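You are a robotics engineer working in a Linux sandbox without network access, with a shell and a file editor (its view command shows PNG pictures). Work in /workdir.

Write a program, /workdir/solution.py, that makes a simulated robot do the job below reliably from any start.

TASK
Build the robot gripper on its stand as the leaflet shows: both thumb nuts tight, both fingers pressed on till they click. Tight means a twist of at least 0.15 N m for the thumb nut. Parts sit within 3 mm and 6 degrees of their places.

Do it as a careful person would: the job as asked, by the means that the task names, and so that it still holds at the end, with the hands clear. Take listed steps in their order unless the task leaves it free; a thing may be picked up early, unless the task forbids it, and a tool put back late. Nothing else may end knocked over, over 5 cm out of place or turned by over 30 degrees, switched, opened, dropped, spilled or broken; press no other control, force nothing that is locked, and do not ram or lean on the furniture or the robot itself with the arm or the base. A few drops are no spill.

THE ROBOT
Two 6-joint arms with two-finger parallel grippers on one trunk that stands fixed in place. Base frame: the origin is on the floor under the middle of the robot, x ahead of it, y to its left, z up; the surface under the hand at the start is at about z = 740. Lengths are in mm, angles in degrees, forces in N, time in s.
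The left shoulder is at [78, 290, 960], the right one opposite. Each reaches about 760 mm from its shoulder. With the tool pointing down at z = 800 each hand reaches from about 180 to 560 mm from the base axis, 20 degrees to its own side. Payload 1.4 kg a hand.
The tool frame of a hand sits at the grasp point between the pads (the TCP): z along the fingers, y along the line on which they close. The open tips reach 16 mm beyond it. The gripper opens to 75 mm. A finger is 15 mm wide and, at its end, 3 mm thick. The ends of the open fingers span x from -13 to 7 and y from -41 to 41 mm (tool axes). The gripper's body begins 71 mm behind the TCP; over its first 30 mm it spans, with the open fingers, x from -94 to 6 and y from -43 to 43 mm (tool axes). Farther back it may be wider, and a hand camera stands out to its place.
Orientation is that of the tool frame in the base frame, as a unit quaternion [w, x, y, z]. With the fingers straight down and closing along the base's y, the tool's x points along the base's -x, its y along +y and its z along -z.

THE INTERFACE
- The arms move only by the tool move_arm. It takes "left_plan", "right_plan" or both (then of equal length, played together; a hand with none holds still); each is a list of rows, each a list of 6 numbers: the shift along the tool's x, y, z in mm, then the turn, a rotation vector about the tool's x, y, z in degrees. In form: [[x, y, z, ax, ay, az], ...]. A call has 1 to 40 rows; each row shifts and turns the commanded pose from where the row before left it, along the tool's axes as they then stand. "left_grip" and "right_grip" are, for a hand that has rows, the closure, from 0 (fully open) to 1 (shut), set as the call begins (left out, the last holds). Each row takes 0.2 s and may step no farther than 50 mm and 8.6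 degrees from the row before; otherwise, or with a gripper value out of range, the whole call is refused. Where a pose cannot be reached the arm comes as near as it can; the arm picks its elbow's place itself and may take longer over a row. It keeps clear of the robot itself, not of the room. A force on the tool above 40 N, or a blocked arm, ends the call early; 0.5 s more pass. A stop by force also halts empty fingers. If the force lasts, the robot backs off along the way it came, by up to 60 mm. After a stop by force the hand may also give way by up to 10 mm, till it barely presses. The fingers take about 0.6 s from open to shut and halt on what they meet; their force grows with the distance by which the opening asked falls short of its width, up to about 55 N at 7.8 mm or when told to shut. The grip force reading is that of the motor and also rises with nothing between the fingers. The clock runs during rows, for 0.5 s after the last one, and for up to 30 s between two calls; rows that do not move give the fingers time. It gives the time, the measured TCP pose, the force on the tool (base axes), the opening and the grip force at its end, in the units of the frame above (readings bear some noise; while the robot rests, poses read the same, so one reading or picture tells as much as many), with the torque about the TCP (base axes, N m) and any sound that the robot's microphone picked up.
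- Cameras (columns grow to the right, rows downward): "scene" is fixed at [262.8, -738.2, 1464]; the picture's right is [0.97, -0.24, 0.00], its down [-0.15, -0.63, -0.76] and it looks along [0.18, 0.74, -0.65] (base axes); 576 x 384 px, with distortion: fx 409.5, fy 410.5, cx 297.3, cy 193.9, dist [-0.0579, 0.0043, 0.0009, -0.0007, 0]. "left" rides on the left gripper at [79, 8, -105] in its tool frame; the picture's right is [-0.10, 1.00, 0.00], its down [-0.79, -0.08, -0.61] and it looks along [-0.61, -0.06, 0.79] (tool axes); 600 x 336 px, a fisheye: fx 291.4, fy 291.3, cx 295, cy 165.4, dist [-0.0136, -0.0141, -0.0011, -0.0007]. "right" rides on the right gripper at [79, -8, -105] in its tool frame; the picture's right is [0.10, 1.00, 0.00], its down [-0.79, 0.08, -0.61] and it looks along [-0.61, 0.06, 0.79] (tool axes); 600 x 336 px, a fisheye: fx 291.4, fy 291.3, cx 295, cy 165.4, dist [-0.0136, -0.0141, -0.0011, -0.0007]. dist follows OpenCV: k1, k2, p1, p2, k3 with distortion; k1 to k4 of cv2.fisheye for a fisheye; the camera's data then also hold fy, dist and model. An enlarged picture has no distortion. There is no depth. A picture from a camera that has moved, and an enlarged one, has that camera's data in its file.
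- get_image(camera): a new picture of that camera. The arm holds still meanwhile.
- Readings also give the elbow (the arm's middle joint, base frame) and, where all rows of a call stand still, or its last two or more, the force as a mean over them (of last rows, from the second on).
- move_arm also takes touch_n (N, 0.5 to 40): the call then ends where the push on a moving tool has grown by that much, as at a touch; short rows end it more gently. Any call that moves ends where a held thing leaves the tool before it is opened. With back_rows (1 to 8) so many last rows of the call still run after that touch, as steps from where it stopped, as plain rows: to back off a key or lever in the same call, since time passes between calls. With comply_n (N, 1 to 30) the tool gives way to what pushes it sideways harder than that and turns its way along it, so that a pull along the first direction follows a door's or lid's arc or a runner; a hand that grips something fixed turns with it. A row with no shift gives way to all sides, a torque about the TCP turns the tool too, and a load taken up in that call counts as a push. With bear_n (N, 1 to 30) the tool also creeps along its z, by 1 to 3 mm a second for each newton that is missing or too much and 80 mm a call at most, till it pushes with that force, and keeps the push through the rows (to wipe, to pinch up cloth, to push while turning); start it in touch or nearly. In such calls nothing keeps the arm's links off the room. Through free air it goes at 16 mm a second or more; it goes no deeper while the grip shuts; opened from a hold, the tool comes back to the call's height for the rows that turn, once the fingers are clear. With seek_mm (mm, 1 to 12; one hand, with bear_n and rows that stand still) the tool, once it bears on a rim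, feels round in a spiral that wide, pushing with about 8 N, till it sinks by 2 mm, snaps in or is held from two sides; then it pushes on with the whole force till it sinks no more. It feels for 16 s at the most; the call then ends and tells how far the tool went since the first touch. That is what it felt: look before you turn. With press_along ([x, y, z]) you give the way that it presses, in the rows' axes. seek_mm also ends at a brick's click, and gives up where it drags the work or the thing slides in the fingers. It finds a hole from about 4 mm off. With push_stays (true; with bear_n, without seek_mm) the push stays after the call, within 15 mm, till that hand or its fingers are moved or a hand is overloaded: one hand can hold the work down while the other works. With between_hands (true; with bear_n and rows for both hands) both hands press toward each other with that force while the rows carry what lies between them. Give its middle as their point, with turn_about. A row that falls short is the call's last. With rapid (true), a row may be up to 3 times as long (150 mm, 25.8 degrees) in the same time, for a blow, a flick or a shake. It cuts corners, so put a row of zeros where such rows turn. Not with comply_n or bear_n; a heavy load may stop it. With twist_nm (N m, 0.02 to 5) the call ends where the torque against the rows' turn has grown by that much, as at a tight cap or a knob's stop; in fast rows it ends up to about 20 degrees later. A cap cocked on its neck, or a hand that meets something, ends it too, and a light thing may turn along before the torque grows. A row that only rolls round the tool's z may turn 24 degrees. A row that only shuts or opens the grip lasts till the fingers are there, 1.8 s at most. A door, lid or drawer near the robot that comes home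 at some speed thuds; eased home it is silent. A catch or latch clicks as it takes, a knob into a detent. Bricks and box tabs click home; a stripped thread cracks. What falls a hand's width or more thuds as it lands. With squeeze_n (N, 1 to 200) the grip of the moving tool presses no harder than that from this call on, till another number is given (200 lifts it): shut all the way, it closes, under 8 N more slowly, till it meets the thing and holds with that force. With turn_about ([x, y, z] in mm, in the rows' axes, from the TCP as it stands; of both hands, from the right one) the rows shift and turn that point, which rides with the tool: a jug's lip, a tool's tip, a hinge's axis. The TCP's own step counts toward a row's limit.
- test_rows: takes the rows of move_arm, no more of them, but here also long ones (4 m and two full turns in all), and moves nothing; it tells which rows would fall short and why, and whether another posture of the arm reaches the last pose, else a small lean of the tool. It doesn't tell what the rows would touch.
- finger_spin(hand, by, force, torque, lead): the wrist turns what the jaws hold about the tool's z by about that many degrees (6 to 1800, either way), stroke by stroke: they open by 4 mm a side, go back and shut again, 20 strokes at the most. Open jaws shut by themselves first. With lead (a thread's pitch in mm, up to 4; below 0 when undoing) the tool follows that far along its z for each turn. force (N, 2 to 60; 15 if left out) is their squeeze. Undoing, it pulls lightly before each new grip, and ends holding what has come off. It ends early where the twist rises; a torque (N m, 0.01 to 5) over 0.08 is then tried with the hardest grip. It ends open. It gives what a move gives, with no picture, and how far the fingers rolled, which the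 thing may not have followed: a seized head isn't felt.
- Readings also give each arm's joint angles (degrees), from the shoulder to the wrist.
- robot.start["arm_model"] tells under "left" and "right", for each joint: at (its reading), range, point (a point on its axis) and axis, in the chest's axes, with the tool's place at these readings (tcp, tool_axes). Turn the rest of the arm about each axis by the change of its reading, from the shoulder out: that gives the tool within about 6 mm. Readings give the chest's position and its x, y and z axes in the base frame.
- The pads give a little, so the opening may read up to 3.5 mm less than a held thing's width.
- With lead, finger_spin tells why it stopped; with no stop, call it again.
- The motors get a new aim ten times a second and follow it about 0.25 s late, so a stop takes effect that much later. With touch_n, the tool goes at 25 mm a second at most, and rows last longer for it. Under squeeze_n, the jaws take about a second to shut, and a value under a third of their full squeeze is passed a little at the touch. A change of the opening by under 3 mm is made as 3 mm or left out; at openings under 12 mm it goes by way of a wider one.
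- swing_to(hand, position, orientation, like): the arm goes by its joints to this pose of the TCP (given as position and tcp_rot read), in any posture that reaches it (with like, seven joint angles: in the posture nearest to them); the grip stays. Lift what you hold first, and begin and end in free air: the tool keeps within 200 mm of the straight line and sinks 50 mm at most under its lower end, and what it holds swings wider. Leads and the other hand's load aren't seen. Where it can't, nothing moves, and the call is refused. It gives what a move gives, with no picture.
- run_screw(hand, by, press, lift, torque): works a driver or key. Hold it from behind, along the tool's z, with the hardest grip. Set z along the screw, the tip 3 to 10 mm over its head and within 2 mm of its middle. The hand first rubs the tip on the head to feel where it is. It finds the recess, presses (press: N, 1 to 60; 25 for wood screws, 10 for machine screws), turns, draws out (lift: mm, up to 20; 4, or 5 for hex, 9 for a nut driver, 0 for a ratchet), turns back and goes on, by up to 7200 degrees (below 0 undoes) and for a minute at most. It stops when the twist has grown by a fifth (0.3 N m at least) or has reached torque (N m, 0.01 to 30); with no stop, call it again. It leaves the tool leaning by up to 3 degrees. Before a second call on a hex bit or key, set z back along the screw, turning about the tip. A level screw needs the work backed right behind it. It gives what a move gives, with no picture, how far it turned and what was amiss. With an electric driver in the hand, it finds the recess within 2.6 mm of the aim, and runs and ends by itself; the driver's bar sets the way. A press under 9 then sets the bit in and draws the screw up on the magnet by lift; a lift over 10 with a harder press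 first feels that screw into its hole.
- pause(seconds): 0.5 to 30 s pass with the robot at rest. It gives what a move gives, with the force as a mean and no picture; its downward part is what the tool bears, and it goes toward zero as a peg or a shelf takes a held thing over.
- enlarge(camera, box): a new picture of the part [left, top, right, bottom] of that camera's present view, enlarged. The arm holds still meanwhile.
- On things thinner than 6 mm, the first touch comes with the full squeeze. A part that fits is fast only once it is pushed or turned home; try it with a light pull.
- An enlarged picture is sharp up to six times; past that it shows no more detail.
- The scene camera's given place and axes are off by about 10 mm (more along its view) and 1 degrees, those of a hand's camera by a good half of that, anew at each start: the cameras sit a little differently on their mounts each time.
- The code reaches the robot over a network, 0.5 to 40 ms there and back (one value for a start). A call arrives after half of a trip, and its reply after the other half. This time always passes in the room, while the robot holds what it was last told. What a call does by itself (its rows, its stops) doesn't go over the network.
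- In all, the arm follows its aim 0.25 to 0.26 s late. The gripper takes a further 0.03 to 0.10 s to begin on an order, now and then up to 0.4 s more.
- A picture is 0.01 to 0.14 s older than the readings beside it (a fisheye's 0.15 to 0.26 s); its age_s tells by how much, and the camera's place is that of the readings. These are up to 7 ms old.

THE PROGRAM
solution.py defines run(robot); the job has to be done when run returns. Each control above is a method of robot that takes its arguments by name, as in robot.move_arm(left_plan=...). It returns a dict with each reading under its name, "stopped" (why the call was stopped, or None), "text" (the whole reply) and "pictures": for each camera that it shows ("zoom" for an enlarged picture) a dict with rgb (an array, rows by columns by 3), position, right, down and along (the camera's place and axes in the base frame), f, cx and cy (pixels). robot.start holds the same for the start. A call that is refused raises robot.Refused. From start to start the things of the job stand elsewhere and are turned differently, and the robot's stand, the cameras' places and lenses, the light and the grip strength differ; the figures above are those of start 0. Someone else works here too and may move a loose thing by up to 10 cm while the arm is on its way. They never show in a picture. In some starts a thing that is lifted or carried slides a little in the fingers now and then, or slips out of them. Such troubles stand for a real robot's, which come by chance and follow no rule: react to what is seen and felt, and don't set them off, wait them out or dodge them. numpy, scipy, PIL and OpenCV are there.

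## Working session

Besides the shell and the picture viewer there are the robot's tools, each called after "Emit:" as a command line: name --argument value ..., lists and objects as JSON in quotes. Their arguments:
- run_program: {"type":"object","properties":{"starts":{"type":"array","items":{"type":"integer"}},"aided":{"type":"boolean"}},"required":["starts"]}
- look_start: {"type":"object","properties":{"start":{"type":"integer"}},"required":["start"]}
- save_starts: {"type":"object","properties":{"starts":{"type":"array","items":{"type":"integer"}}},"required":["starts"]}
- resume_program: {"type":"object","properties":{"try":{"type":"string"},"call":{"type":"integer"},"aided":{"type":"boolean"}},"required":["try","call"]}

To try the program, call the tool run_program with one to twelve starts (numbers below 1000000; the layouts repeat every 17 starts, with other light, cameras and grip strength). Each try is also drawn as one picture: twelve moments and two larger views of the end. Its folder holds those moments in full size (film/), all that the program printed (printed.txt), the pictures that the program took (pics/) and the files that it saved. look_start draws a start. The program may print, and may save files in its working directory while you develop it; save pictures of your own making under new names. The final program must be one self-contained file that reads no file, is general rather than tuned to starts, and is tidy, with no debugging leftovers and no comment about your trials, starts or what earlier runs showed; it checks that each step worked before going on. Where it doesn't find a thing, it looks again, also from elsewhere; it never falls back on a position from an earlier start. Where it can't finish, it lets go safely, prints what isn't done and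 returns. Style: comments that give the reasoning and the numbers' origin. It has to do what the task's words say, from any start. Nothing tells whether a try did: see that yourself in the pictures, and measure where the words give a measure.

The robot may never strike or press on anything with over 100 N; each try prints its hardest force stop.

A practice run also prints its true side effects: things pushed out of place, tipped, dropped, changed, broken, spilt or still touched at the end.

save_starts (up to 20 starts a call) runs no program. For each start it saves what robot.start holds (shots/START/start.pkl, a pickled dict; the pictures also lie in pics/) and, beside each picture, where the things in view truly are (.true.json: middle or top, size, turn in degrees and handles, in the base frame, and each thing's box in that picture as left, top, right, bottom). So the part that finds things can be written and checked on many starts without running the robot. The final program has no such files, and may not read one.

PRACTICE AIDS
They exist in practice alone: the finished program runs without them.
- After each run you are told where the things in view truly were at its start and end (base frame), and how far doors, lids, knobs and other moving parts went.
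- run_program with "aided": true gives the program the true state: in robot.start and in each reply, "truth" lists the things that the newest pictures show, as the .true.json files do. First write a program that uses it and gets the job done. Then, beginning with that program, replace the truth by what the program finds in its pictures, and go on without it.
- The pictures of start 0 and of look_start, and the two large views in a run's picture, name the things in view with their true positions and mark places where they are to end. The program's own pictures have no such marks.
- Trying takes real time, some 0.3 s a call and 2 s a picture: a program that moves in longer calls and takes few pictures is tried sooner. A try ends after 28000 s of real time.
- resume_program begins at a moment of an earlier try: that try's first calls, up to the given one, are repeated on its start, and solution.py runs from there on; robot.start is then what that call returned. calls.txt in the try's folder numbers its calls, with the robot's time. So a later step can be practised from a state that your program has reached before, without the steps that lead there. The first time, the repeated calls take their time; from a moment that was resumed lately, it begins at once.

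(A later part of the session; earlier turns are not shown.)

```bash
cd /workdir; cat src/h_find.py
```

```text
from g_look import *


# ----------------------------------------------------------------------------------------------
# Finding the parts: blobs that nothing known accounts for are tried against the kit's shapes.
# ----------------------------------------------------------------------------------------------

EASEL_MODEL = Model([EASEL])
# Right shapes score about 0.45 to 0.9 and wrong ones up to 0.55: a middling score needs a second view.
LIKELY, SURE = 0.36, 0.62


def disc(radius):
    return cv2.getStructuringElement(cv2.MORPH_ELLIPSE, (2 * int(radius) + 1,) * 2)


def silhouette(picture, solids, grow=0):
    """The pixels that (model, pose in the camera) pairs cover, grown by so many pixels."""
    mask = np.zeros(picture.rgb.shape[:2], np.uint8)
    for model, T in solids:
        for piece in model.pieces:
            seen = apply(T, piece.corners)
            if seen[:, 2].max() > 20:
                seen[:, 2] = np.maximum(seen[:, 2], 20)
                cv2.fillConvexPoly(mask, cv2.convexHull(picture.pixels(seen).round().astype(np.int32)), 1)
    return cv2.dilate(mask, disc(grow)) > 0


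def settle(picture, model, W, hiders, spread, reaches=(9, 5, 3)):
    """Fit a model that stands near W (base frame); spread is about its middle, in base axes."""
    middle, back = apply(W, model.middle), inv(picture.pose)
    moved = lambda v: about(middle, v) @ W
    result = fit([(picture, model, hiders)], lambda v: [back @ moved(v)], spread, reaches=reaches)
    return moved(result.values), result


def likeness(picture, model, T, hiders):
    """The share of a model's visible pixels that have the tint they should, and the share that is visible."""
    corners = picture.pixels(apply(T, model.corners))
    pixels = np.stack(np.meshgrid(*np.linspace(corners.min(0), corners.max(0), 26).T), -1).reshape(-1, 2)
    back = inv(T)
    depth, piece = model.hit(back[:3, 3], picture.rays(pixels) @ back[:3, :3].T)
    pixels, depth, piece = pixels[piece >= 0], depth[piece >= 0], piece[piece >= 0]
    seen = picture.holds(pixels)
    for other, where in hiders:
        back = inv(where)
        seen &= other.hit(back[:3, 3], picture.rays(pixels) @ back[:3, :3].T)[0] > depth
    if not seen.any():
        return 0.0, 0.0
    right = [max(picture.tints[model.pieces[k].tint][v, u], 0.7 * picture.tints["glare"][v, u])
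             for (u, v), k in zip(pixels[seen].astype(int), piece[seen])]
    return float(np.mean(right)), float(seen.mean())


def judge(picture, model, T, hiders, result):
    """For a fitted pose: its evidence, by which it compares with other poses of the same part, and its
    likelihood. A fifth of the edge points meet an edge by chance."""
    tinted = likeness(picture, model, T, hiders)[0]
    return result.counts[0] * (result.share - 0.2) * tinted, result.share * tinted


class Finder(Sight):
    def __init__(self, robot):
        super().__init__(robot)
        self.easel = None
        self.front = 0.0  # up to this y in the stand's frame there is surely table

    def inland(self, points):
        """How far points lie behind the table's near edge, at the least."""
        return apply(inv(self.stand.pose), points)[:, 1] - self.front

    def missing(self):
        return [kind for kind in KINDS if sum(t.kind is kind for t in self.things) < kind.count]

    def loose(self, kind):
        return [t for t in self.standing() if t.kind is kind and not t.built]

    def hiders(self, picture, skip=()):
        """All that is known to stand in a picture, the hands' loads included."""
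        back = inv(picture.pose)
        solids = [picture.hand] + [(t.model, back @ t.pose) for t in self.standing(skip)]
        solids += [(a.held[0].model, back @ a.tool() @ a.held[1]) for a in self.arms if a.held and a.held[0] not in skip]
        solids += [(hand_model(round(a.width, 1)), back @ a.tool()) for a in self.arms if a is not picture.arm]
        cone = np.arctan(norm(picture.size / 2 + np.abs(picture.centre - picture.size / 2)) / picture.f)
        middles = [(apply(T, model.middle), model.radius) for model, T in solids]
        return [solid for solid, (m, r) in zip(solids, middles)
                if norm(m) < r or np.arccos(m[2] / norm(m)) - np.arcsin(r / norm(m)) < cone]

    # The leaflet -----------------------------------------------------------------------------

    def set_easel(self, T, spare=0.0):
        """Keep clear of the easel, of spare mm to both its sides, and of the room's wall behind it."""
        wide = EASEL.corners + np.sign(EASEL.corners) * [spare, 0, 0]
        self.walls[1:] = [Hull(apply(T, wide)), Hull(apply(T, block(900, (200, 300), (0, 600)).corners))]

    def find_easel(self, pictures):
        """The card has a white margin; beside it and before it lies the darker table."""
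        across, up = np.linspace(-205, 205, 30), np.linspace(8, 110, 8)
        inside = np.vstack([np.c_[across, np.full(30, 2.0), np.full(30, 6.5)]]
                           + [np.c_[np.full(8, x), up / 2, 3 + up * 0.866] for x in (-206, 206)])
        outside = np.vstack([inside[:30] * [1, 0, 0] - [0, 5, 0], inside[30:] * [216 / 206, 1, 1]])
        grid = np.stack(np.meshgrid(np.arange(-120, 121, 5), np.arange(110, 260, 4), np.arange(-9, 9.1, 1.2)), -1).reshape(-1, 3)
        places = self.stand.pose @ poses(spin(2, grid[:, 2]), grid * [1, 1, 0])
        score = np.zeros(len(grid))
        for picture in pictures:
            T = inv(picture.pose) @ places
            white = np.where(silhouette(picture, self.hiders(picture), 4), 0, picture.tints["white"] - 0.5)
            for points, sign in ((inside, 1), (outside, -1)):
                seen = np.swapaxes(T[:, :3, :3] @ points.T + T[:, :3, 3:], 1, 2)
                score += sign * sample(white.astype(np.float32), picture.pixels(seen)).sum(1)
        if score.max() < 12:
            return False
        self.easel = places[score.argmax()]
        self.set_easel(self.easel, 5)
        return True

    # Loose things ----------------------------------------------------------------------------

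    def table_in(self, picture):
        """The pixels that show the table top: the hull of its grey, less the easel."""
        cells = np.stack(np.meshgrid(*(np.arange(0, n, 4) for n in picture.size)), -1)
        u, v, _ = np.moveaxis(apply(inv(self.stand.pose), on_plane(picture, cells, self.table)), -1, 0)
        grey = picture.tints["table"][::4, ::4] & (np.abs(u) < 700) & (v > -330) & (v < 420)
        grey = cv2.erode(grey.astype(np.uint8), disc(2))
        mask = np.zeros(picture.rgb.shape[:2], np.uint8)
        if grey.any():
            hand = silhouette(picture, [picture.hand])[::4, ::4] & (cv2.dilate(grey, disc(40)) > 0)
            cv2.fillConvexPoly(mask, cv2.convexHull(cells[(grey > 0) | hand].astype(np.int32)), 1)
        if self.easel is not None:
            mask[silhouette(picture, [(EASEL_MODEL, inv(picture.pose) @ self.easel)], 8)] = 0
        return cv2.erode(mask, disc(4)) > 0

    def blobs(self, picture, key, area):
        """Patches of a key tint, or of edges, that no known thing covers: (mask, middle) each, big ones first."""
        scale = picture.f / norm(on_plane(picture, picture.centre, self.table) - picture.pose[:3, 3])  # pixels a mm
        if key == "grey":
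            dx, dy = picture.slopes
            mask = cv2.blur((dx * dx + dy * dy).sum(-1), (3, 3)) > 4.5 ** 2
        else:
            mask = cv2.morphologyEx(picture.tints[key].astype(np.uint8), cv2.MORPH_OPEN, disc(2)) > 0
        mask &= area & ~silhouette(picture, self.hiders(picture), 3.5 * scale)
        mask = cv2.morphologyEx(mask.astype(np.uint8), cv2.MORPH_CLOSE, disc(4 * scale))
        count, labels, boxes, _ = cv2.connectedComponentsWithStats(mask)
        return [(labels == k, boxes[k, :2] + boxes[k, 2:4] / 2, boxes[k, 2:4]) for k in 1 + np.argsort(-boxes[1:, 4])
                if boxes[k, 4] > 90 * scale ** 2 and boxes[k, 2:4].min() > 7 * scale]

    def lay(self, picture, model, W, pixel):
        """A pose over the table's origin, moved along the table until the model's middle lies at a pixel."""
        middle = apply(W, model.middle)
        return shift(*(on_plane(picture, pixel, self.table + middle[2]) - middle)) @ W

    def match(self, picture, blob, kind, rests, hiders):
        """The best (score, likelihood, pose) of a kind for a blob, over its rests and headings."""
        mask, middle, size = blob
        model, back = kind.model, inv(picture.pose)
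        radius = picture.f * model.radius / norm(on_plane(picture, middle, self.table) - picture.pose[:3, 3])
        if size.max() < (1.0 if kind.key == "grey" else 0.6) * radius:
            return 0.0, 0.0, None
        reach = min(0.35 * radius + 0.5 * abs(norm(size) - 2 * radius) + 6, 90)
        coarse = 3 if radius < 70 else 5
        slid = []
        for rest in rests:
            period = 360.0 if abs(rest[2, 2]) < 0.99 else kind.pattern if kind.period or kind.pattern < 360 else 1.0
            for angle in np.linspace(0, period, int(np.radians(period) * radius / (2.6 * coarse)) + 1, endpoint=False):
                W = pose(rot_z(angle)) @ rest
                T = back @ self.lay(picture, model, W, middle)
                change, score = best_shift(picture, [(model, T)], reach, coarse=coarse)
                slid.append((score, rest, self.lay(picture, model, W, picture.pixels(apply(change @ T, model.middle)))))
        best = 0.0, 0.0, None
        for _, rest, W in sorted(slid, key=lambda s: -s[0])[:4]:
            W, result = settle(picture, model, W, hiders, [4, 4, 1.2, 0.6, 0.6, 6])
            tinted, visible = likeness(picture, model, back @ W, hiders)
            covered = (mask & silhouette(picture, [(model, back @ W)], 3 + 0.04 * radius)).sum() / mask.sum()
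            likely = result.share * tinted * min(1.0, visible / 0.75) * min(1.0, covered / 0.8)
            if likely * (1 + covered) > best[0]:
                level = pose(rot_z(heading(W @ inv(rest)))) @ rest
                best = likely * (1 + covered), likely, self.lay(picture, model, level, picture.pixels(apply(back @ W, model.middle)))
        return best

    def recheck(self, picture, thing):
        """How well a picture bears out a thing within 6 mm of its known place, and its pose by that
        picture; None if the picture doesn't show that place well."""
        hiders, T = self.hiders(picture, [thing]), inv(picture.pose) @ thing.pose
        if not picture.holds(picture.pixels(apply(T, thing.model.corners)), 10).all():
            return None
        if likeness(picture, thing.model, T, hiders)[1] < 0.8:
            return None
        middle = apply(T, thing.model.middle)
        change, _ = best_shift(picture, [(thing.model, T)], 6 * picture.f / middle[2], hiders)
        slid = on_plane(picture, picture.pixels(apply(change, middle)), thing.middle()[2]) - thing.middle()
        W, result = settle(picture, thing.model, shift(*slid) @ thing.pose, hiders, [3, 3, 0.8, 0.4, 0.4, 4])
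        return result.share * likeness(picture, thing.model, inv(picture.pose) @ W, hiders)[0], W

    def review(self, picture, wanted, skip=()):
        """Bring the known things up to date with a picture. What was in doubt, or is not where it
        was, has to be found anew. Gives the places of the blobs that are left unexplained. wanted: kinds
        with the ways they may lie, or None for whatever is missing, any way up."""
        doubted = []
        for thing in self.standing(skip):
            if not thing.built and thing.model is not REST and thing is not self.stand:
                seen = self.recheck(picture, thing)
                if seen and (thing.likely < SURE and thing.model not in HOLDER_SET or seen[0] < 0.22):
                    doubted.append(thing)
                    doubted += [t for t in self.things if t.model is REST and norm(t.middle() - thing.middle()) < 25]
                elif seen and seen[0] > LIKELY and thing.likely < SURE:
                    thing.likely = 1 - (1 - thing.likely) * (1 - seen[0])
        self.things = [t for t in self.things if t not in doubted]
        LOG('review', doubted)  # dev
        if not wanted:
            known = [t.model for t in self.things]
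            wanted = [(kind, rests) for kind, rests in ANY_WAY
                      if all(known.count(model) < (member.count if member else 1) for member, model, _ in kind.members)]
        area, left = self.table_in(picture), []
        rim = ~cv2.erode((area & ~silhouette(picture, [picture.hand])).astype(np.uint8), disc(8), borderValue=0).astype(bool)
        for key in ("orange", "brass", "blue", "wood", "black", "green", "grey"):
            for blob in self.blobs(picture, key, area)[:8]:
                hiders = self.hiders(picture)
                if silhouette(picture, hiders)[blob[0]].mean() > 0.5:
                    continue
                found = [self.match(picture, blob, kind, rests, hiders) + (kind,) for kind, rests in wanted if kind.key == key]
                _, likely, W, kind = max(found, key=lambda f: f[0], default=(0, 0, None, None))
                LOG('  blob', key, on_plane(picture, blob[1], 750)[:2].round(), [(f[3].name, round(f[1], 2)) for f in found if f[1] > 0.2])  # dev
                if likely > LIKELY and abs(W[1, 3]) < 660 and min(w.depth(W[None, :3, 3])[0] for w in self.walls) > 0:
                    # A blob that runs out of view may be a corner of something bigger.
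                    self.enter(kind, W, likely * (0.85 if rim[blob[0]].any() else 1), doubted)
                elif not rim[blob[0]].any():
                    left.append(on_plane(picture, blob[1], self.table + 10))
        return left

    def enter(self, kind, W, likely, doubted):
        """Note a find, unless it overlaps something more likely. One too many of a kind puts the others in doubt."""
        for member, model, offset in kind.members:
            new = Thing(member, W @ offset, model, likely)
            for old in doubted:
                if old.model is model and norm(old.middle() - new.middle()) < 12:
                    new.likely = 1 - (1 - likely) * (1 - old.likely)
            clashes = [t for t in self.standing() if norm(t.middle() - new.middle()) < t.model.radius + model.radius
                       and (t.model is model or not any({t.model, model} <= s for s in (HOLDER_SET, REST_SET)))
                       and least_depth(bulk_of(t.model).depth, model, inv(t.pose) @ new.pose) < -2]
            if all(t.likely < new.likely for t in clashes):
                self.things = [t for t in self.things if t not in clashes]
                alike = [t for t in self.standing() if t.model is model and not t.built]
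                if sum(t.model is model for t in self.things) >= (member.count if member else 1):
                    for thing in alike if new.likely >= SURE else ():
                        thing.likely = min(thing.likely, 0.5)
                    new.likely = min(new.likely, 0.6)
                self.things.append(new)

    def scan(self, place, wanted, radius=150, turn_taken=0):
        """Look at a place on the table with the arm that has the easier way there, or on odd turns
        with the other one; gives what review() does."""
        arms = sorted((a for a in self.arms if not a.held), key=lambda a: norm(place - a.chain.foot))
        if turn_taken % 2 and norm(place - arms[-1].chain.foot) < 650:
            arms.reverse()
        distance = (330, 420) if radius > 100 else (220, 340)
        for arm in arms:
            picture = self.look_at(arm, place, radius, distance, (35, 60) if turn_taken else (45, 80))
            if picture:
                return self.review(picture, wanted)
        return []

    def survey(self, places, wanted, needed=KINDS):
        """Look over places until nothing that is needed is missing, and again at all that is in doubt."""
        places, odd, looks = list(places), [], []
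        looked = lambda place: sum(norm(place - p) < 35 for p in looks)
        for _ in range(90):
            lacking = any(kind in needed for kind in self.missing())
            doubts = [t.middle() for t in self.standing() if t.likely < SURE and t.kind and looked(t.middle()) < 3]
            odd = [p for p in odd if looked(p) < 2 and all(norm(t.middle() - p) > 0.8 * t.model.radius for t in self.things)]
            if lacking and places:
                odd += self.scan(places.pop(0), wanted)
            elif doubts or (lacking and odd):
                place = min(doubts or odd, key=lambda p: min(norm(p - a.tool()[:3, 3]) for a in self.arms))
                odd += self.scan(place, wanted, 100, looked(place))
                looks.append(place)
            else:
                break
        for kind in KINDS:
            alike = sorted((t for t in self.things if t.kind is kind), key=lambda t: -t.likely - t.built)
            self.things = [t for t in self.things if t not in alike[kind.count:]]
        for thing in self.things:
            thing.likely = max(thing.likely, SURE)
        return not any(kind in needed for kind in self.missing())

    def tiles(self, offset=0.0):
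        """Places about 190 mm apart that cover the table but for the leaflet, in the order of a sweep by each arm."""
        sweep = [(280, 100), (280, 310), (280, 520), (460, 520), (640, 500), (640, 300), (460, 310), (460, 100), (640, 95)]
        places = [np.array([x + offset, side * (y - offset), self.table]) for side in (1, -1) for x, y in sweep]
        return [p for p in places if self.walls[1].depth(p + [0, 0, 5]) > -20]

    def find_all(self):
        """Find the stand, the arms' errors, the leaflet's easel and the whole kit."""
        self.find_stand()
        self.set_easel(self.stand.pose @ shift(15, 135, 0), 90)  # wherever it may stand
        self.calibrate()
        for attempt in range(3):
            corners = [apply(self.stand.pose, [u, 190, 20]) for u in (-210, 210)]
            pictures = [self.look_at(arm, p, 170, (340, 450), (30, 55)) for arm, p in zip(self.arms, corners)]
            if self.find_easel([p for p in pictures if p]):
                break
        if not self.survey(self.tiles(), LAID_OUT):
            self.survey(self.tiles(70), None)
        # The table's edge runs along the stand, and the whole kit is laid out behind it.
        self.front += min(self.inland(apply(t.pose, t.model.corners)).min() for t in self.things)
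```

```bash
cd /workdir; cat src/d_shapes.py
```

```text
from c_chain import *
from functools import lru_cache


# ----------------------------------------------------------------------------------------------
# The kit. All sizes are in mm and were measured by fitting these shapes to enlarged pictures.
# A part's frame has its origin in the middle of its underside, as it sits in the finished gripper.
# The stand's frame: x to the robot's right, y away from the robot, z up.
# ----------------------------------------------------------------------------------------------

STUDS = (-61.0, 61.0)
FEET = 2.0  # the stand's plate, and with it its frame, lies this high over the table

STAND = Model(
    [block(74.8, 44.8, (0, 5.8), "navy"), Rod(0, 0, 25.5, 5.8, 27, "steel"),
     block(71.9, 27.9, (27, 33.9), "steel"), block(68.4, 24.45, (33.9, 36.1), "steel"),
     block(68.4, 24.45, (36.1, 37.6), "steel", taper=1.6),
     Rod(0, 0, 19, 37.6, 47.6, "steel"), Rod(32, 0, 10.85, 37.6, 45.4, "black"),
     block((-36.17, -27.83), 20.4, (37.6, 48.3), "black"),
     block(11.55, (-69.55, -46.45), (30.2, 44.2), "steel"), block(11.55, (-69.55, -25), (26.45, 30.2), "steel")]
    + [Rod(x, y, 4.7, 5.8, 9.1, "steel") for x in (-64, 64) for y in (-35, 35)]
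    + [rod for x in STUDS for rod in (Rod(x, 0, 2.91, 37.6, 102.7, "steel"), Rod(x, 0, 2.91, 102.7, 113.9, "bright"),
                                      Rod(x, 0, 2.91, 113.9, 115.3, "bright", top=1.95))],
    [Rod(0, 0, 15.5, 37.6, 47.6), Rod(32, 0, 8.5, 37.6, 45.4), block((-33.55, -30.45), 17.6, (37.6, 48.3)),
     block(7.8, (-65.8, -50.2), (30.2, 44.2))])

# The wooden holder of board and mast, with the board's slot at its origin; the cover's wooden rest.
HOLDER = Model([block((-20.4, 70.5), 26.2, (0, 5), "wood"), block(6.8, 24.3, (5, 17.6), "wood"),
                block((37.9, 64.1), 13.1, (5, 17.6), "wood")])
REST = Model([block(55, 25, (0, 4), "wood", drawn=False)]
             + [block(x, 25, (4, 18), "wood", drawn=False) for x in ((-55, -45), (45, 55))])

# The leaflet: an A3 card that leans back by 30 degrees over a foot. Its origin is at its lower edge.
EASEL = Hull([(x, y, z) for x in (-210, 210) for y, z in ((0, 0), (0, 3), (148, 260), (185, 0))])


class Kind:
    """A kind of part.

    period: it looks and fits the same after this turn about its z axis (0: it is round).
    grips: (axis on which the jaws close, width, point between their tips, how poor a hold it is).
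    rests: the ways it can lie on the table, as rotations.
    key: the tint by which it stands out in a picture; "grey" ones do so only by their edges.
    """

    def __init__(self, name, count, key, model, period, grips, rests, pattern=None):
        self.name, self.count, self.key, self.model, self.period, self.grips = name, count, key, model, period, grips
        self.mass = 0.02
        self.squeeze = 35  # N: holds the heaviest part at any lean, and is far from crushing any
        self.members = [(self, model, np.eye(4))]  # what is found when this shape is
        self.pattern = pattern or period or 360.0  # the turn after which its picture repeats
        self.turns = np.array([pose(rot_z(a)) for a in np.arange(0, 360, period or 15.0)])
        self.rests = [pose(R, (0, 0, -(model.skin() @ R.T)[:, 2].min())) for R in rests]


X, Y, Z = np.eye(3)
UP, OVER = np.eye(3), rot_x(180)

MOTOR = Kind("motor", 1, "black", Model(
    [Rod(0, 0, 15, 0, 30.6, "steel"), Rod(0, 0, 15, 30.6, 42.3, "black"), Rod(0, 0, 3, 42.3, 56.8, "steel"),
     Rod(0, 0, 3, 56.8, 58, "steel", top=2)]),
    0, [(Y, 30, (0, 0, 31), 0), (Y, 30, (0, 0, 23), 1)], [UP, rot_y(90)])

CAPACITOR = Kind("capacitor", 1, "blue", Model([Rod(0, 0, 8, 0, 29.6, "blue"), Rod(0, 0, 6.5, 29, 29.7, "bright")]),
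                 0, [(Y, 16, (0, 0, 21), 0), (Y, 16, (0, 0, 25), 2)], [UP, rot_y(90), OVER])

BOARD = Kind("driver board", 1, "green", Model([block(1.05, 17, (0, 36), "green"), block(3.95, 9, (15.6, 30.4), "black")]),
             180, [(X, 8, (0, 0, 25), 0), (X, 8, (0, 0, 30), 1), (Y, 34, (0, 0, 27), 1)], [rot_y(90), rot_y(90) @ rot_y(10)])

SHELL = Kind("shell", 1, "grey", Model([block(72, 28, (0, 46), "cream")], [block(69, 25, (-1, 47))]),
             180, [(Y, 56, (0, 0, 34), 0), (Y, 56, (-20, 0, 36), 2), (Y, 56, (20, 0, 36), 2), (Z, 46, (0, 16, 23), 3),
                   (X, 3, (70.5, 0, 36), 4), (X, 3, (-70.5, 0, 36), 4)],
             [UP, rot_x(90)])

DECK = Kind("deck", 1, "grey", Model(
    [block(72, 28, (0, 6), "slate"), block(72, (24.7, 28), (6, 16.6), "slate"), block(72, (-28, -24.7), (6, 16.6), "slate"),
     block((24, 72), 10.9, (6, 16.6), "slate"), block((-72, -24), 10.9, (6, 16.6), "slate")],
    [Rod(x, 0, 3.55, 0, 16.6) for x in STUDS] + [Rod(0, 0, 4.9, 0, 6)]),
    180, [(Y, 56, (0, 0, 11.5), 0), (Z, 16.6, (0, 22, 8.3), 3), (Z, 16.6, (0, -22, 8.3), 3)],
    [UP, OVER, rot_x(90)])

PINION = Kind("pinion", 1, "brass", Model(
    [Rod(0, 0, 11.1, 0, 9, "brass"), Rod(0, 0, 7, 9, 20, "brass")]
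    + [Hull(apply(pose(rot_z(a)), [(r, s * w, z) for r, w in ((10.8, 1.27), (13.75, 0.6)) for s in (-1, 1) for z in (0, 9)]),
            "brass") for a in range(0, 360, 18)], [Rod(0, 0, 3.33, 0, 20)]),
    0, [(Y, 14, (0, 0, 19.5), 0), (Y, 14, (0, 0, 21.5), 2)], [UP, OVER, rot_y(90), rot_y(110)], pattern=18.0)

RACK = Kind("rack", 2, "grey", Model(
    [block(41, (-6.25, 3.8), (0, 10), "steel"), block((-13.5, 2.5), (-4.5, 3.3), (10, 22), "steel"),
     block((-11.4, 0.4), (-4.5, 3.3), (22, 32.8), "steel"), block((-11.4, 0.4), (-4.5, 3.3), (32.8, 34), "steel", taper=1.2)]
    + [Hull([(x + s * w, y, z) for y, w in ((3.5, 1.5), (6.4, 0.5)) for s in (-1, 1) for z in (0, 10)], "steel")
       for x in -35 + 3.92 * np.arange(20)]),
    360, [(Y, 8, (-5.5, -0.6, 21), 0), (X, 16, (-5.5, -0.6, 20.5), 0.5), (Y, 8, (-5.5, -0.6, 28), 1), (Z, 10, (12, -1, 5), 3)],
    [UP, rot_x(90), rot_x(-95)])

COVER = Kind("cover", 1, "grey", Model(
    [block(72, 28, (0, 5.8), "steel")],
    [Rod(x, 0, 3.6, 0, 5.8) for x in STUDS] + [Rod(0, 0, 8.4, 0, 5.8), block((1, 51), (13.2, 23.6), (0, 5.8)),
                                               block((-51, -1), (-23.6, -13.2), (0, 5.8))]),
    180, [(Y, 56, (0, 0, 4), 0), (Z, 5.8, (-14, 20, 2.9), 3), (Z, 5.8, (14, -20, 2.9), 3)],
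    [UP, OVER])

NUT = Kind("thumb nut", 2, "brass", Model([Rod(0, 0, 7, 0, 7, "brass"), Rod(0, 0, 10.9, 7, 18, "brass")], [Rod(0, 0, 3.28, 0, 18)]),
           0, [(Y, 22, (0, 0, 12), 0)], [UP, OVER, rot_y(90), rot_y(60)])

FINGER = Kind("finger", 2, "orange", Model(
    [block(8.93, 17.85, (0, 17.3), "orange"), block(4.46, (0.47, 16.45), (17.3, 64.5), "orange"),
     block(4.46, (0.47, 16.45), (64.5, 66), "orange", taper=1.45)],
    [block(6.3, (-14.5, -5.8), (0, 13))]),
    360, [(Y, 16, (0, 8.5, 34), 0), (Y, 16, (0, 8.5, 50), 1), (Y, 36, (0, 0, 11), 1), (X, 9, (0, 8.5, 50), 1),
          (X, 9, (0, 8.5, 32), 1), (X, 18, (0, 0, 11), 0), (Z, 66, (0, 8.5, 33), 3), (Y, 16, (0, 8.5, 60), 3)],
    [rot_y(95.3), rot_y(-95.3), UP, rot_x(-91.7), rot_x(111)])

SLEEVE = np.vstack([block(7.8, 11.35, (0, 22.8)).corners, block(8.4, 9.9, (2.5, 21)).corners])  # with its ribs
PAD = Kind("finger pad", 2, "black", Model(
    [Hull(SLEEVE, "black", smooth=True), pebble(7.95, 11.35, (22.6, 25.7), 1.1, "black")], [block(5.1, 8.6, (0, 22.8))]),
    180, [(X, 16, (0, 0, 16), 0), (Y, 23, (0, 0, 16), 0.5), (X, 16, (0, 0, 13), 1), (Y, 23, (0, 0, 13), 1.5)],
    [UP, OVER, rot_y(90), rot_x(90)])

MAST = Kind("mast", 1, "grey", Model([block(7, 7, (0, 58.5), "steel"), block(7, 7, (58.5, 60), "steel", taper=1.5)]),
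            90, [(Y, 14, (0, 0, 48), 0), (Y, 14, (0, 0, 54), 1), (Y, 14, (0, 0, 36), 1)], [UP, rot_y(90)])

CAMERA = Kind("camera", 1, "black", Model(
    [block(21, 11.9, (0, 8.9), "black"), block(20.75, 11.5, (8.9, 23.6), "black")]
    + [Rod(x, 0, 6.05, 23.6, 25.6, "bright") for x in (-12, 12)],
    [block(7.6, 7.6, (0, 8.9))] + [Rod(x, 0, 4.35, 25.4, 25.6) for x in (-12, 12)]),
    180, [(Y, 24, (0, 0, 14), 0), (X, 42, (0, 0, 14), 0), (Y, 24, (0, 0, 11.5), 1), (X, 42, (0, 0, 11.5), 1)],
    [UP, OVER, rot_x(90), rot_y(90)])

# Masses in kg, from the arm's sag under the heavier parts; the others weigh too little to matter.
MOTOR.mass, SHELL.mass, DECK.mass, COVER.mass = 0.12, 0.06, 0.18, 0.11
# A pad is hollow rubber: 35 N narrow it by 0.8 mm, which is most of its play on the finger.
PAD.squeeze = 9

KINDS = [MOTOR, CAPACITOR, BOARD, SHELL, DECK, PINION, RACK, COVER, NUT, FINGER, PAD, MAST, CAMERA]

# Board, mast and cover are laid out on wooden fixtures, and are looked for together with these.
HELD_UP = [(BOARD, BOARD.model, shift(0, 0, 5.7)), (MAST, MAST.model, shift(51, 0, 5.7))]
FULL_HOLDER = Kind("holder", 0, "wood", Model(HOLDER.pieces + [
    Hull(apply(T, piece.corners), piece.tint) for _, model, T in HELD_UP for piece in model.pieces]), 360, [], [UP])
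FULL_HOLDER.members = HELD_UP + [(None, HOLDER, np.eye(4))]
FULL_REST = Kind("rest", 0, "grey", COVER.model, 180, [], [])
FULL_REST.rests, FULL_REST.members = [shift(0, 0, 18)], [(COVER, COVER.model, np.eye(4)), (None, REST, shift(0, 0, -18))]

HOLDER_SET, REST_SET = {HOLDER, BOARD.model, MAST.model}, {REST, COVER.model}

# How the kit is laid out: the fingers lie on a side and all else stands upright.
LAID_OUT = [(kind, kind.rests[:2 if kind is FINGER else 1]) for kind in KINDS + [FULL_HOLDER, FULL_REST]
            if kind not in (BOARD, MAST, COVER)]
ANY_WAY = ([(kind, kind.rests) for kind in KINDS + [FULL_HOLDER, FULL_REST]]
           + [(BOARD, [shift(0, 0, 5.7)]), (MAST, [shift(0, 0, 5.7)])])


# ----------------------------------------------------------------------------------------------
# The robot's hand, in the tool frame, measured in the same way from the other hand's camera.
# ----------------------------------------------------------------------------------------------

OPEN = 75.0
PINCH = np.array([0.5, 0.0, 9.0])  # the middle of the jaws' last 14 mm, where they hold a small part

# Sections through a jaw: z, the x of its slanted back edge, its inner face at front and back, its
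# outer face. The last three count from the tips' inner faces.
JAW_SECTIONS = [(16, -5.45, 0, -0.3, 2.8), (-10.7, -30, 1.88, 0.94, 7.5), (-47, -60.9, 4.43, 2.69, 22.8),
                (-53, -94, 4.8, 2.5, 23), (-60, -94, 4.8, 2.5, 23)]


def jaw_pieces(width, sides=(-1, 1)):
    rings = [[(6.5, front, z), (back, rear, z), (6.5, outer, z), (back, outer, z)]
             for z, back, front, rear, outer in JAW_SECTIONS]
    return [Hull([(x, s * (width / 2 + y), z) for x, y, z in a + b], "jaw", drawn=k < 2)
            for s in sides for k, (a, b) in enumerate(zip(rings, rings[1:]))]


ONE_JAW = Model(jaw_pieces(0, sides=(1,)))
PALM = Model([block((-88, 2), 45, (-76, -54), drawn=False), block((-90, -15), 29, (-200, -76), drawn=False)])
CAMERA_BOOM = Model([block((70, 104), 25, (-131, -96)), block((-15, 70), 12, (-118, -102))])


@lru_cache(maxsize=64)
def hand_model(width):
    """The hand as a picture shows it, at an opening in mm."""
    return Model(jaw_pieces(width) + PALM.pieces)
```

```bash
cd /workdir; cat src/i_grasp.py
```

```text
from h_find import *


# ----------------------------------------------------------------------------------------------
# Choosing grips: which arm takes a part how, and whether it has to set it down on the way.
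# ----------------------------------------------------------------------------------------------

STANDOFF = 55.0  # the hand stops this far short of a part, to look at it
REGRASP = 7.0  # what setting a part down and taking it anew costs, on the scale of the grips' costs
# Turns of a hand out of true that the closing jaws make good: one jaw raised, more lean, another heading.
SKEWS = np.array(list(product((0, -8, 8, -16, 16), (0, -3.3, 3.3), (0, -10, 10, -20, 20, -28, 28))), float)
LOOSE = RACK, FINGER, PAD, MAST, CAMERA  # these have play in their seats, and give way to a light touch
STACKED = MOTOR, SHELL, DECK, COVER  # these lie flat, but the later steps push them about by some 0.6 mm
CAPS = PAD, CAMERA  # these slip over the tip of a tall part, which a push would rock


class Stuck(Halt):
    """There is no way on from here that the planner knows."""


class Holds:
    """Ways to hold a part: for each the tool's pose in the part's frame, the width and a cost."""

    def __init__(self, found, taken=False):
        self.found = found
        self.tools, self.widths, self.costs = (np.array(v, float) for v in zip(*found))
        self.corners = np.array([hand_corners(w + 10) for w in self.widths])
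        self.taken = np.arange(len(found)) >= len(found) - taken  # the last one may be the grip that a hand has now


def own_depth(model, T, width):
    """How far a hand at T, in a part's frame, keeps off that part; its body has to keep 4 mm more."""
    inside = apply(inv(T), model.skin())
    return min(hand_depth(inside, width).min(), BODY_BULK.depth(inside).min() - 4)


@lru_cache(maxsize=None)
def holds_of(kind):
    found = []
    for axis, width, point, cost in kind.grips:
        for y in (axis, -axis):
            for angle in range(0, 360, 10):
                z = turn(angle * y) @ np.roll(axis, 1)
                R = np.c_[np.cross(y, z), y, z]
                T = pose(R, point - R @ PINCH)
                found.append((T, width, cost))
                # Where the part lies too low for that, the jaws take less of it and keep 2.5 mm off the table.
                for rest in kind.rests:
                    rise = 2.5 - apply(rest @ T, hand_corners(width))[:, 2].min()
                    if 0.7 < rise < 9 and abs(rest[2, :3] @ y) < 0.1 and rest[2, :3] @ z < -0.5:
                        found.append((shift(*rise * rest[2, :3]) @ T, width, cost + 0.2 * rise))
    # The jaws have to close on the right place even if the hand comes 2 mm too far.
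    return Holds([(T, width, cost) for T, width, cost in found if own_depth(kind.model, T @ shift(0, 0, 2), width) > -0.6])


def skewed(tools, skews):
    """Rows of tool poses, each row turned about the jaws' tips by one of the skews."""
    tips = tools @ np.r_[PINCH, 1]
    facing = spin(2, np.degrees(np.arctan2(-tools[..., 0, 1], tools[..., 1, 1])))
    roll, pitch, yaw = (spin(k, skews[:, k, None]) for k in range(3))
    R = facing @ yaw @ roll @ pitch @ np.swapaxes(facing, -1, -2) @ tools[..., :3, :3]
    return poses(R, tips[..., :3] - R @ PINCH)


class Site:
    """A pose at which an arm is to take or leave a part, with a cost for each hold. The costs come
    from the reach alone at first; check() adds what the surroundings allow."""

    def __init__(self, room, arm, thing, holds, W, extra=0.0, step=None, skews=SKEWS[:1]):
        self.room, self.arm, self.thing, self.holds, self.step = room, arm, thing, holds, step
        self.parts, self.checked = np.tile(W @ thing.kind.turns, (len(skews), 1, 1)), {}
        skews = np.repeat(skews, len(thing.kind.turns), 0)
        self.skewed = np.hypot(skews[:, 0], skews[:, 2])
        self.tools = self.parts[:, None] @ holds.tools
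        if skews.any():
            self.tools = skewed(self.tools, skews)
        floor = (holds.corners @ self.tools[..., 2, :3, None])[..., 0].min(-1) + self.tools[..., 2, 3] - room.table
        rise = np.clip(2.2 - floor, 0, 3.0 * skews.any())
        self.tools[..., 2, 3] += rise
        floor += rise
        usable = (self.tools[..., 2, 2] < -0.15) & (floor > np.where(holds.taken, -10, 1.8))
        tools = self.tools[usable]
        raised, backed = shift(0, 0, step.clear + 8 if step else 30) @ tools, tools @ shift(0, 0, -STANDOFF)
        q = [arm.chain.joints(T) for T in ([tools, raised] if step else [tools, raised, backed])]
        margin = np.min([arm.margin(angles) for angles in q], 0)
        margin += 2.5 * np.broadcast_to(holds.taken, usable.shape)[usable]
        leaning = np.degrees(np.arccos(np.clip(-tools[:, 2, 2], -1, 1)))
        # The camera sees best from 20 to 60 degrees above a part; from straight above the jaws hide its foot.
        view = np.degrees(np.arcsin(unit(tools[:, :3, :3] @ (arm.mount()[:3, 3] - PINCH))[:, 2]))
        cost = (leaning / 45) ** 2 + (np.maximum(16 - margin, 0) / 7) ** 2 + np.maximum(4 - floor[usable], 0) / 2
        cost += np.maximum(np.abs(view - 40) - 22, 0) / (7 if step else 25) + np.maximum(5 - view, 0) / 4
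        if step:
            # A nearly stretched arm makes poor small moves.
            cost += (np.maximum(arm.chain.crank + 32 - q[0][:, 2], 0) / 7) ** 2
            cost += (np.maximum(view - 60, 0) / 8) ** 2 * (thing.kind in CAPS)
        self.table = np.full(usable.shape, np.inf)
        self.table[usable] = np.where(margin > 4, cost, np.inf)
        # The wider a part is, the likelier friction keeps it askew in the jaws.
        self.table += (self.skewed[:, None] / 8) ** 1.5 * np.maximum(holds.widths / 18, 1) + rise + extra
        self.costs = self.table.min(0)

    def check(self, h):
        """Settle the cost of a hold, and the best of the part's equal turns for it."""
        room, width, best = self.room, self.holds.widths[h], (np.inf, None, None)
        least = 0.3 if self.holds.taken[h] else 2.0
        for s in np.argsort(self.table[:, h]):
            if self.table[s, h] >= best[0]:
                break
            T = self.tools[s, h]
            if self.step:
                way = [shift(0, 0, up) @ T for up in np.arange(self.step.drop(self.holds.tools[h], width), self.step.clear + 8, 15)]
            else:
                way = [T, T @ shift(0, 0, -0.4 * STANDOFF), T @ shift(0, 0, -STANDOFF), shift(0, 0, 15) @ T]
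            shut = min([room.hand_gap(W, width, [self.thing], floor=False) for W in way[:None if self.step else 1]], default=0.0)
            for spare, dearer in ((12, 0), (7, 0.7)) if self.step else ((22, 0), (11, 1.0)):
                opening, gap = min(width + spare + self.skewed[s] / 2, OPEN), shut
                if self.skewed[s]:
                    gap = min(gap, own_depth(self.thing.model, inv(self.parts[s]) @ T, opening))
                for W in way:
                    if gap >= least:
                        gap = min(gap, room.hand_gap(W, opening, [self.thing], floor=False))
                cost = self.table[s, h] + dearer + (max(7 - gap, 0) / 3) ** 2
                if gap >= least and cost < best[0] and room.link_gap(self.arm, self.arm.chain.joints(T)) > 8:
                    best = min(best, (cost + self.blind(s, T), s, opening), key=lambda b: b[0])
        self.costs[h], self.checked[h] = best[0], best[1:]

    def blind(self, s, T):
        """The cost of what other things hide of the part from the hand's camera."""
        skin, up = self.thing.model.skin(), shift(0, 0, self.step.rim + 3 if self.step else 0)
        marks = apply(up @ self.parts[s], skin[::len(skin) // 24])
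        eyes = [(up @ T @ shift(0, 0, -back) @ self.arm.mount())[:3, 3] for back in ((0,) if self.step else (0, STANDOFF))]
        return 12 * np.mean([self.room.hidden(eye, marks, [self.thing]).mean() ** 2 for eye in eyes])

    def choice(self, h):
        """The part's pose, the tool's pose and the opening for a checked hold."""
        s, opening = self.checked[h]
        return self.parts[s], self.tools[s, h], opening


class Planner(Finder):
    def __init__(self, robot):
        super().__init__(robot)
        self.placed = {}  # the part that each finished step has put in
        self.shunned = []  # grips that have failed in this step: (arm, tool's pose in the part, whether at the seat)
        self.fresh_grip = False  # whether the grip that a hand has now is yet to fail

    def free_spots(self, thing):
        """The roomiest place in each of five strips of the table, from right to left."""
        spots = []
        for middle in (-280, -130, 0, 130, 280):
            grid = np.array([(x, middle + y, self.table + 8) for x in range(240, 481, 20) for y in range(-60, 61, 20)])
            room = np.min([bulk_of(t.model).depth(apply(inv(t.pose), grid)) - (50 if t is self.stand else 0)
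                           for t in self.standing([thing])]
                          + [wall.depth(grid) - 40 for wall in self.walls] + [self.inland(grid) + 20], 0)
            score = np.minimum(room, thing.model.radius + 60) - 0.1 * norm(grid[:, :2] - [340, middle])
            if room[score.argmax()] > 0.3 * thing.model.radius + 15:
                spots.append(grid[score.argmax()] - [0, 0, 8])
        return spots

    def stopovers(self, thing):
        """Poses in which a part could be set down, with what each costs beyond a plain regrasp."""
        kind, found = thing.kind, []
        for spot in self.free_spots(thing):
            for k, rest in enumerate(kind.rests):
                upright = abs(rest[2, 2]) > 0.99
                for angle in range(0, (kind.period or 1) if upright else 360, 30):
                    W = pose(rot_z(angle)) @ rest
                    W = shift(*spot) @ shift(*-apply(W, kind.model.middle)[:2]) @ W
                    if self.inland(apply(W, kind.model.corners)).min() > 0 and self.part_gap(kind.model, W, [thing], floor=False) > 15:
                        cost = (k > (kind is FINGER)) + 2.0 * (kind is BOARD) + max(300 - spot[0], 0) / 40
                        found.append((W, cost))
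        return found

    def plan(self, thing, step=None):
        """The next leg of the cheapest way to bring a part to its seat, or with no step to a free spot:
        (hold, site), where it is to be taken or, if it is in hand, left. Holds like the shunned ones cost more."""
        holds, holder = holds_of(thing.kind), self.holder(thing)
        if holder:
            holds = Holds(holds.found + [(inv(holder.held[1]), holder.span, 0.0)], taken=True)
        own = np.array([np.where(holds.taken, np.inf, holds.costs)] * 2)

        def site(arm, W, at=None, **more):
            failed = [(thing.kind.turns @ T)[:, None, :3, :3] for one, T, seated in self.shunned if one is arm and seated == bool(at)]
            alike = sum(np.linalg.norm(holds.tools[:, :3, :3] - R, axis=(2, 3)).min(0) < 0.4 for R in failed)
            extra = (REGRASP + 2 if at else 2.5) * alike * ~(holds.taken & self.fresh_grip)
            return Site(self, arm, thing, holds, W, extra, at, **more)

        starts = None if holder else [site(arm, thing.pose) for arm in self.arms]
        cost, sites = np.inf, [[], []]
        if step:
            sites = [[site(arm, step.seat(self), step)] for arm in self.arms]
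            cost, path = self.cheapest(holder, starts, sites, np.zeros(1), own)
        if cost > REGRASP + 4:
            stops = self.stopovers(thing)
            sites = [known + [Site(self, arm, thing, holds, *s) for s in stops] for arm, known in zip(self.arms, sites)]
            final = np.r_[0, np.full(len(stops), np.inf)] if step else np.zeros(len(stops))
            cost, path = self.cheapest(holder, starts, sites, final, own)
            if cost > 2 * REGRASP + 12 and not holder and (thing.kind.period or lean(thing.pose) > 20):
                starts = [site(arm, thing.pose, skews=SKEWS) for arm in self.arms]
                cost, path = self.cheapest(holder, starts, sites, final, own)
        if cost == np.inf:
            raise Stuck("no grip brings the %s to its place" % thing.kind.name)
        LOG('plan', thing, cost, [(s.arm.side[0], 'seat' if s.step else s.choice(h)[0][:2, 3].round(), int(holds.widths[h]), round(180 - lean(s.choice(h)[1])), s.costs[h]) + (('skew', s.skewed[s.checked[h][0]]) if s.skewed[s.checked[h][0]] else ()) for h, s in path])  # dev
        S.path = path  # dev
        return path[0]

    def cheapest(self, holder, starts, sites, final, own):
        """Shortest path over sites and holds. sites lists the same poses for each arm, and final is 0
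        for those where the path may end. The sites on the best path are checked until it stands."""
        between = np.array([[site.costs for site in row] for row in sites]).reshape(2, len(final), own.shape[1])
        for _ in range(3000 if len(final) else 0):
            # With n regrasps left: the cost to come for a part left at each site, and for one in hand.
            onward, ahead = [final], [(between + final[:, None]).min(1)]
            for _ in range(3 if final.max() > 0 else 0):
                onward.append(np.minimum(final, (between + (own + ahead[-1])[:, None]).min((0, 2)) + REGRASP))
                ahead.append((between + onward[-1][:, None]).min(1))
            if holder:
                total = np.full(own.shape, np.inf)
                total[self.arms.index(holder), -1] = ahead[-1][self.arms.index(holder), -1]
            else:
                total = np.array([site.costs for site in starts]) + own + ahead[-1]
            if total.min() == np.inf:
                break
            a, h = np.unravel_index(total.argmin(), total.shape)
            path = [] if holder else [(a, None, h)]
            for n in reversed(range(len(onward))):
                m = (between[a, :, h] + onward[n]).argmin()
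                path.append((a, m, h))
                if final[m] == 0:
                    break
                a, h = np.unravel_index((between[:, m] + own + ahead[n - 1]).argmin(), own.shape)
                path.append((a, m, h))
            legs = [(h, starts[a] if m is None else sites[a][m]) for a, m, h in path]
            if all(h in site.checked for h, site in legs):
                return total.min(), legs
            for (a, m, h), (_, site) in zip(path, legs):
                if h not in site.checked:
                    site.check(h)
                    if m is not None:
                        between[a, m, h] = site.costs[h]
        return np.inf, None

    def easiest_grip(self, thing, W, holds):
        """The best of some holds on a part at W: (cost, hold, site)."""
        best = np.inf, None, None
        for arm in self.arms:
            site = Site(self, arm, thing, holds, W)
            for h in np.argsort(site.costs + holds.costs):
                if site.costs[h] + holds.costs[h] >= best[0]:
                    break
                site.check(h)
                best = min(best, (site.costs[h] + holds.costs[h], h, site), key=lambda b: b[0])
        return best

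    def walled_in(self):
        """Loose parts by the stand that the growing gripper would shut off before their turn."""
        found, things, placed = [], self.things, self.placed
        self.things, self.placed = [t for t in things if t.built or not t.kind], dict(placed)
        for step in (s for s in STEPS if s not in placed):
            near = [t for t in things if t.kind is step.kind and not t.built and norm(t.middle() - self.stand.middle()) < 170]
            found += [t for t in near if t not in found and self.easiest_grip(t, t.pose, holds_of(t.kind))[0] > 6]
            self.placed[step] = Thing(step.kind, step.seat(self))
            self.things.append(self.placed[step])
        self.things, self.placed = things, placed
        return found


# ----------------------------------------------------------------------------------------------
# The leaflet's steps.
# ----------------------------------------------------------------------------------------------

class Step:
    """Put a part at a place in the stand's frame, or in the frame of the part from an earlier step.

    rim: the height over the seat at which the part meets its guide; play: how far off it may be there.
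    clear: the height from which it is lowered straight. flush: it is as wide as what it sits on."""

    def __init__(self, kind, place, rim, play, clear=0.0, flush=False, on=None, thread=0.0):
        self.kind, self.place, self.rim, self.play, self.flush, self.on = kind, place, rim, play, flush, on
        self.clear, self.thread, self.click = max(clear, rim + 10), thread, kind is FINGER
        self.socket = np.array([0, -10.15 * self.click, 0])  # where the part is best pushed

    def seat(self, room):
        return (room.placed[self.on].pose if self.on else room.stand.pose) @ self.place

    def nominal(self, room):
        """The seat, if all that lies under it were exactly in its place."""
        return (self.on.nominal(room) if self.on else room.stand.pose) @ self.place

    def drop(self, hold, width):
        """The part is let go 2 mm under this height, to slide home by itself: a cap, and a flush part
        in jaws that reach below it. 0 for a part that is pushed home."""
        if self.flush:
            return max(0.0, 2.0 - apply(hold, hand_corners(width))[:, 2].min())
        return 4.0 if self.kind in CAPS else 0.0

    def past(self, drop):
        """Under this height a part is surely in its guide."""
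        return max(drop + 1.5, self.rim - (3 if self.kind in CAPS else 4))


HALF = pose(rot_z(180))
MOTOR_STEP = Step(MOTOR, shift(0, 0, 37.6), 10, 0.5, clear=25)
DECK_STEP = Step(DECK, shift(0, 0, 79.9), 35.4, 1.2, flush=True)
RACK_STEPS = [Step(RACK, T @ shift(-16, -17.5, 6), 10.6, 0.6, clear=32, on=DECK_STEP) for T in (np.eye(4), HALF)]
FINGER_STEPS = [Step(FINGER, shift(-5.5, 9.55, 21.5), 12.5, 1.0, on=step) for step in RACK_STEPS]
PAD_STEPS = [Step(PAD, shift(0, 8.46, 43.6), 22.4, 0.7, on=step) for step in FINGER_STEPS]
MAST_STEP = Step(MAST, shift(0, -58, 30.2), 14, 0.7)
STEPS = [MOTOR_STEP,
         Step(CAPACITOR, shift(32, 0, 37.6), 7.8, 0.5, clear=45),
         Step(BOARD, shift(-32, 0, 37.6), 10.7, 0.5, clear=45),
         Step(SHELL, shift(0, 0, 33.9), 3.7, 1.3, clear=92),
         DECK_STEP,
         Step(PINION, shift(0, 0, 48.3), 9.7, 1.0, on=MOTOR_STEP),
         *RACK_STEPS,
         Step(COVER, shift(0, 0, 96.5), 23.4, 1.0, flush=True),
         *[Step(NUT, shift(x, 0, 108.3), 7, 1.0, thread=6.0) for x in STUDS],
         *FINGER_STEPS,
         *PAD_STEPS,
         MAST_STEP,
         Step(CAMERA, shift(0, 0, 51), 9, 1.0, on=MAST_STEP)]
```

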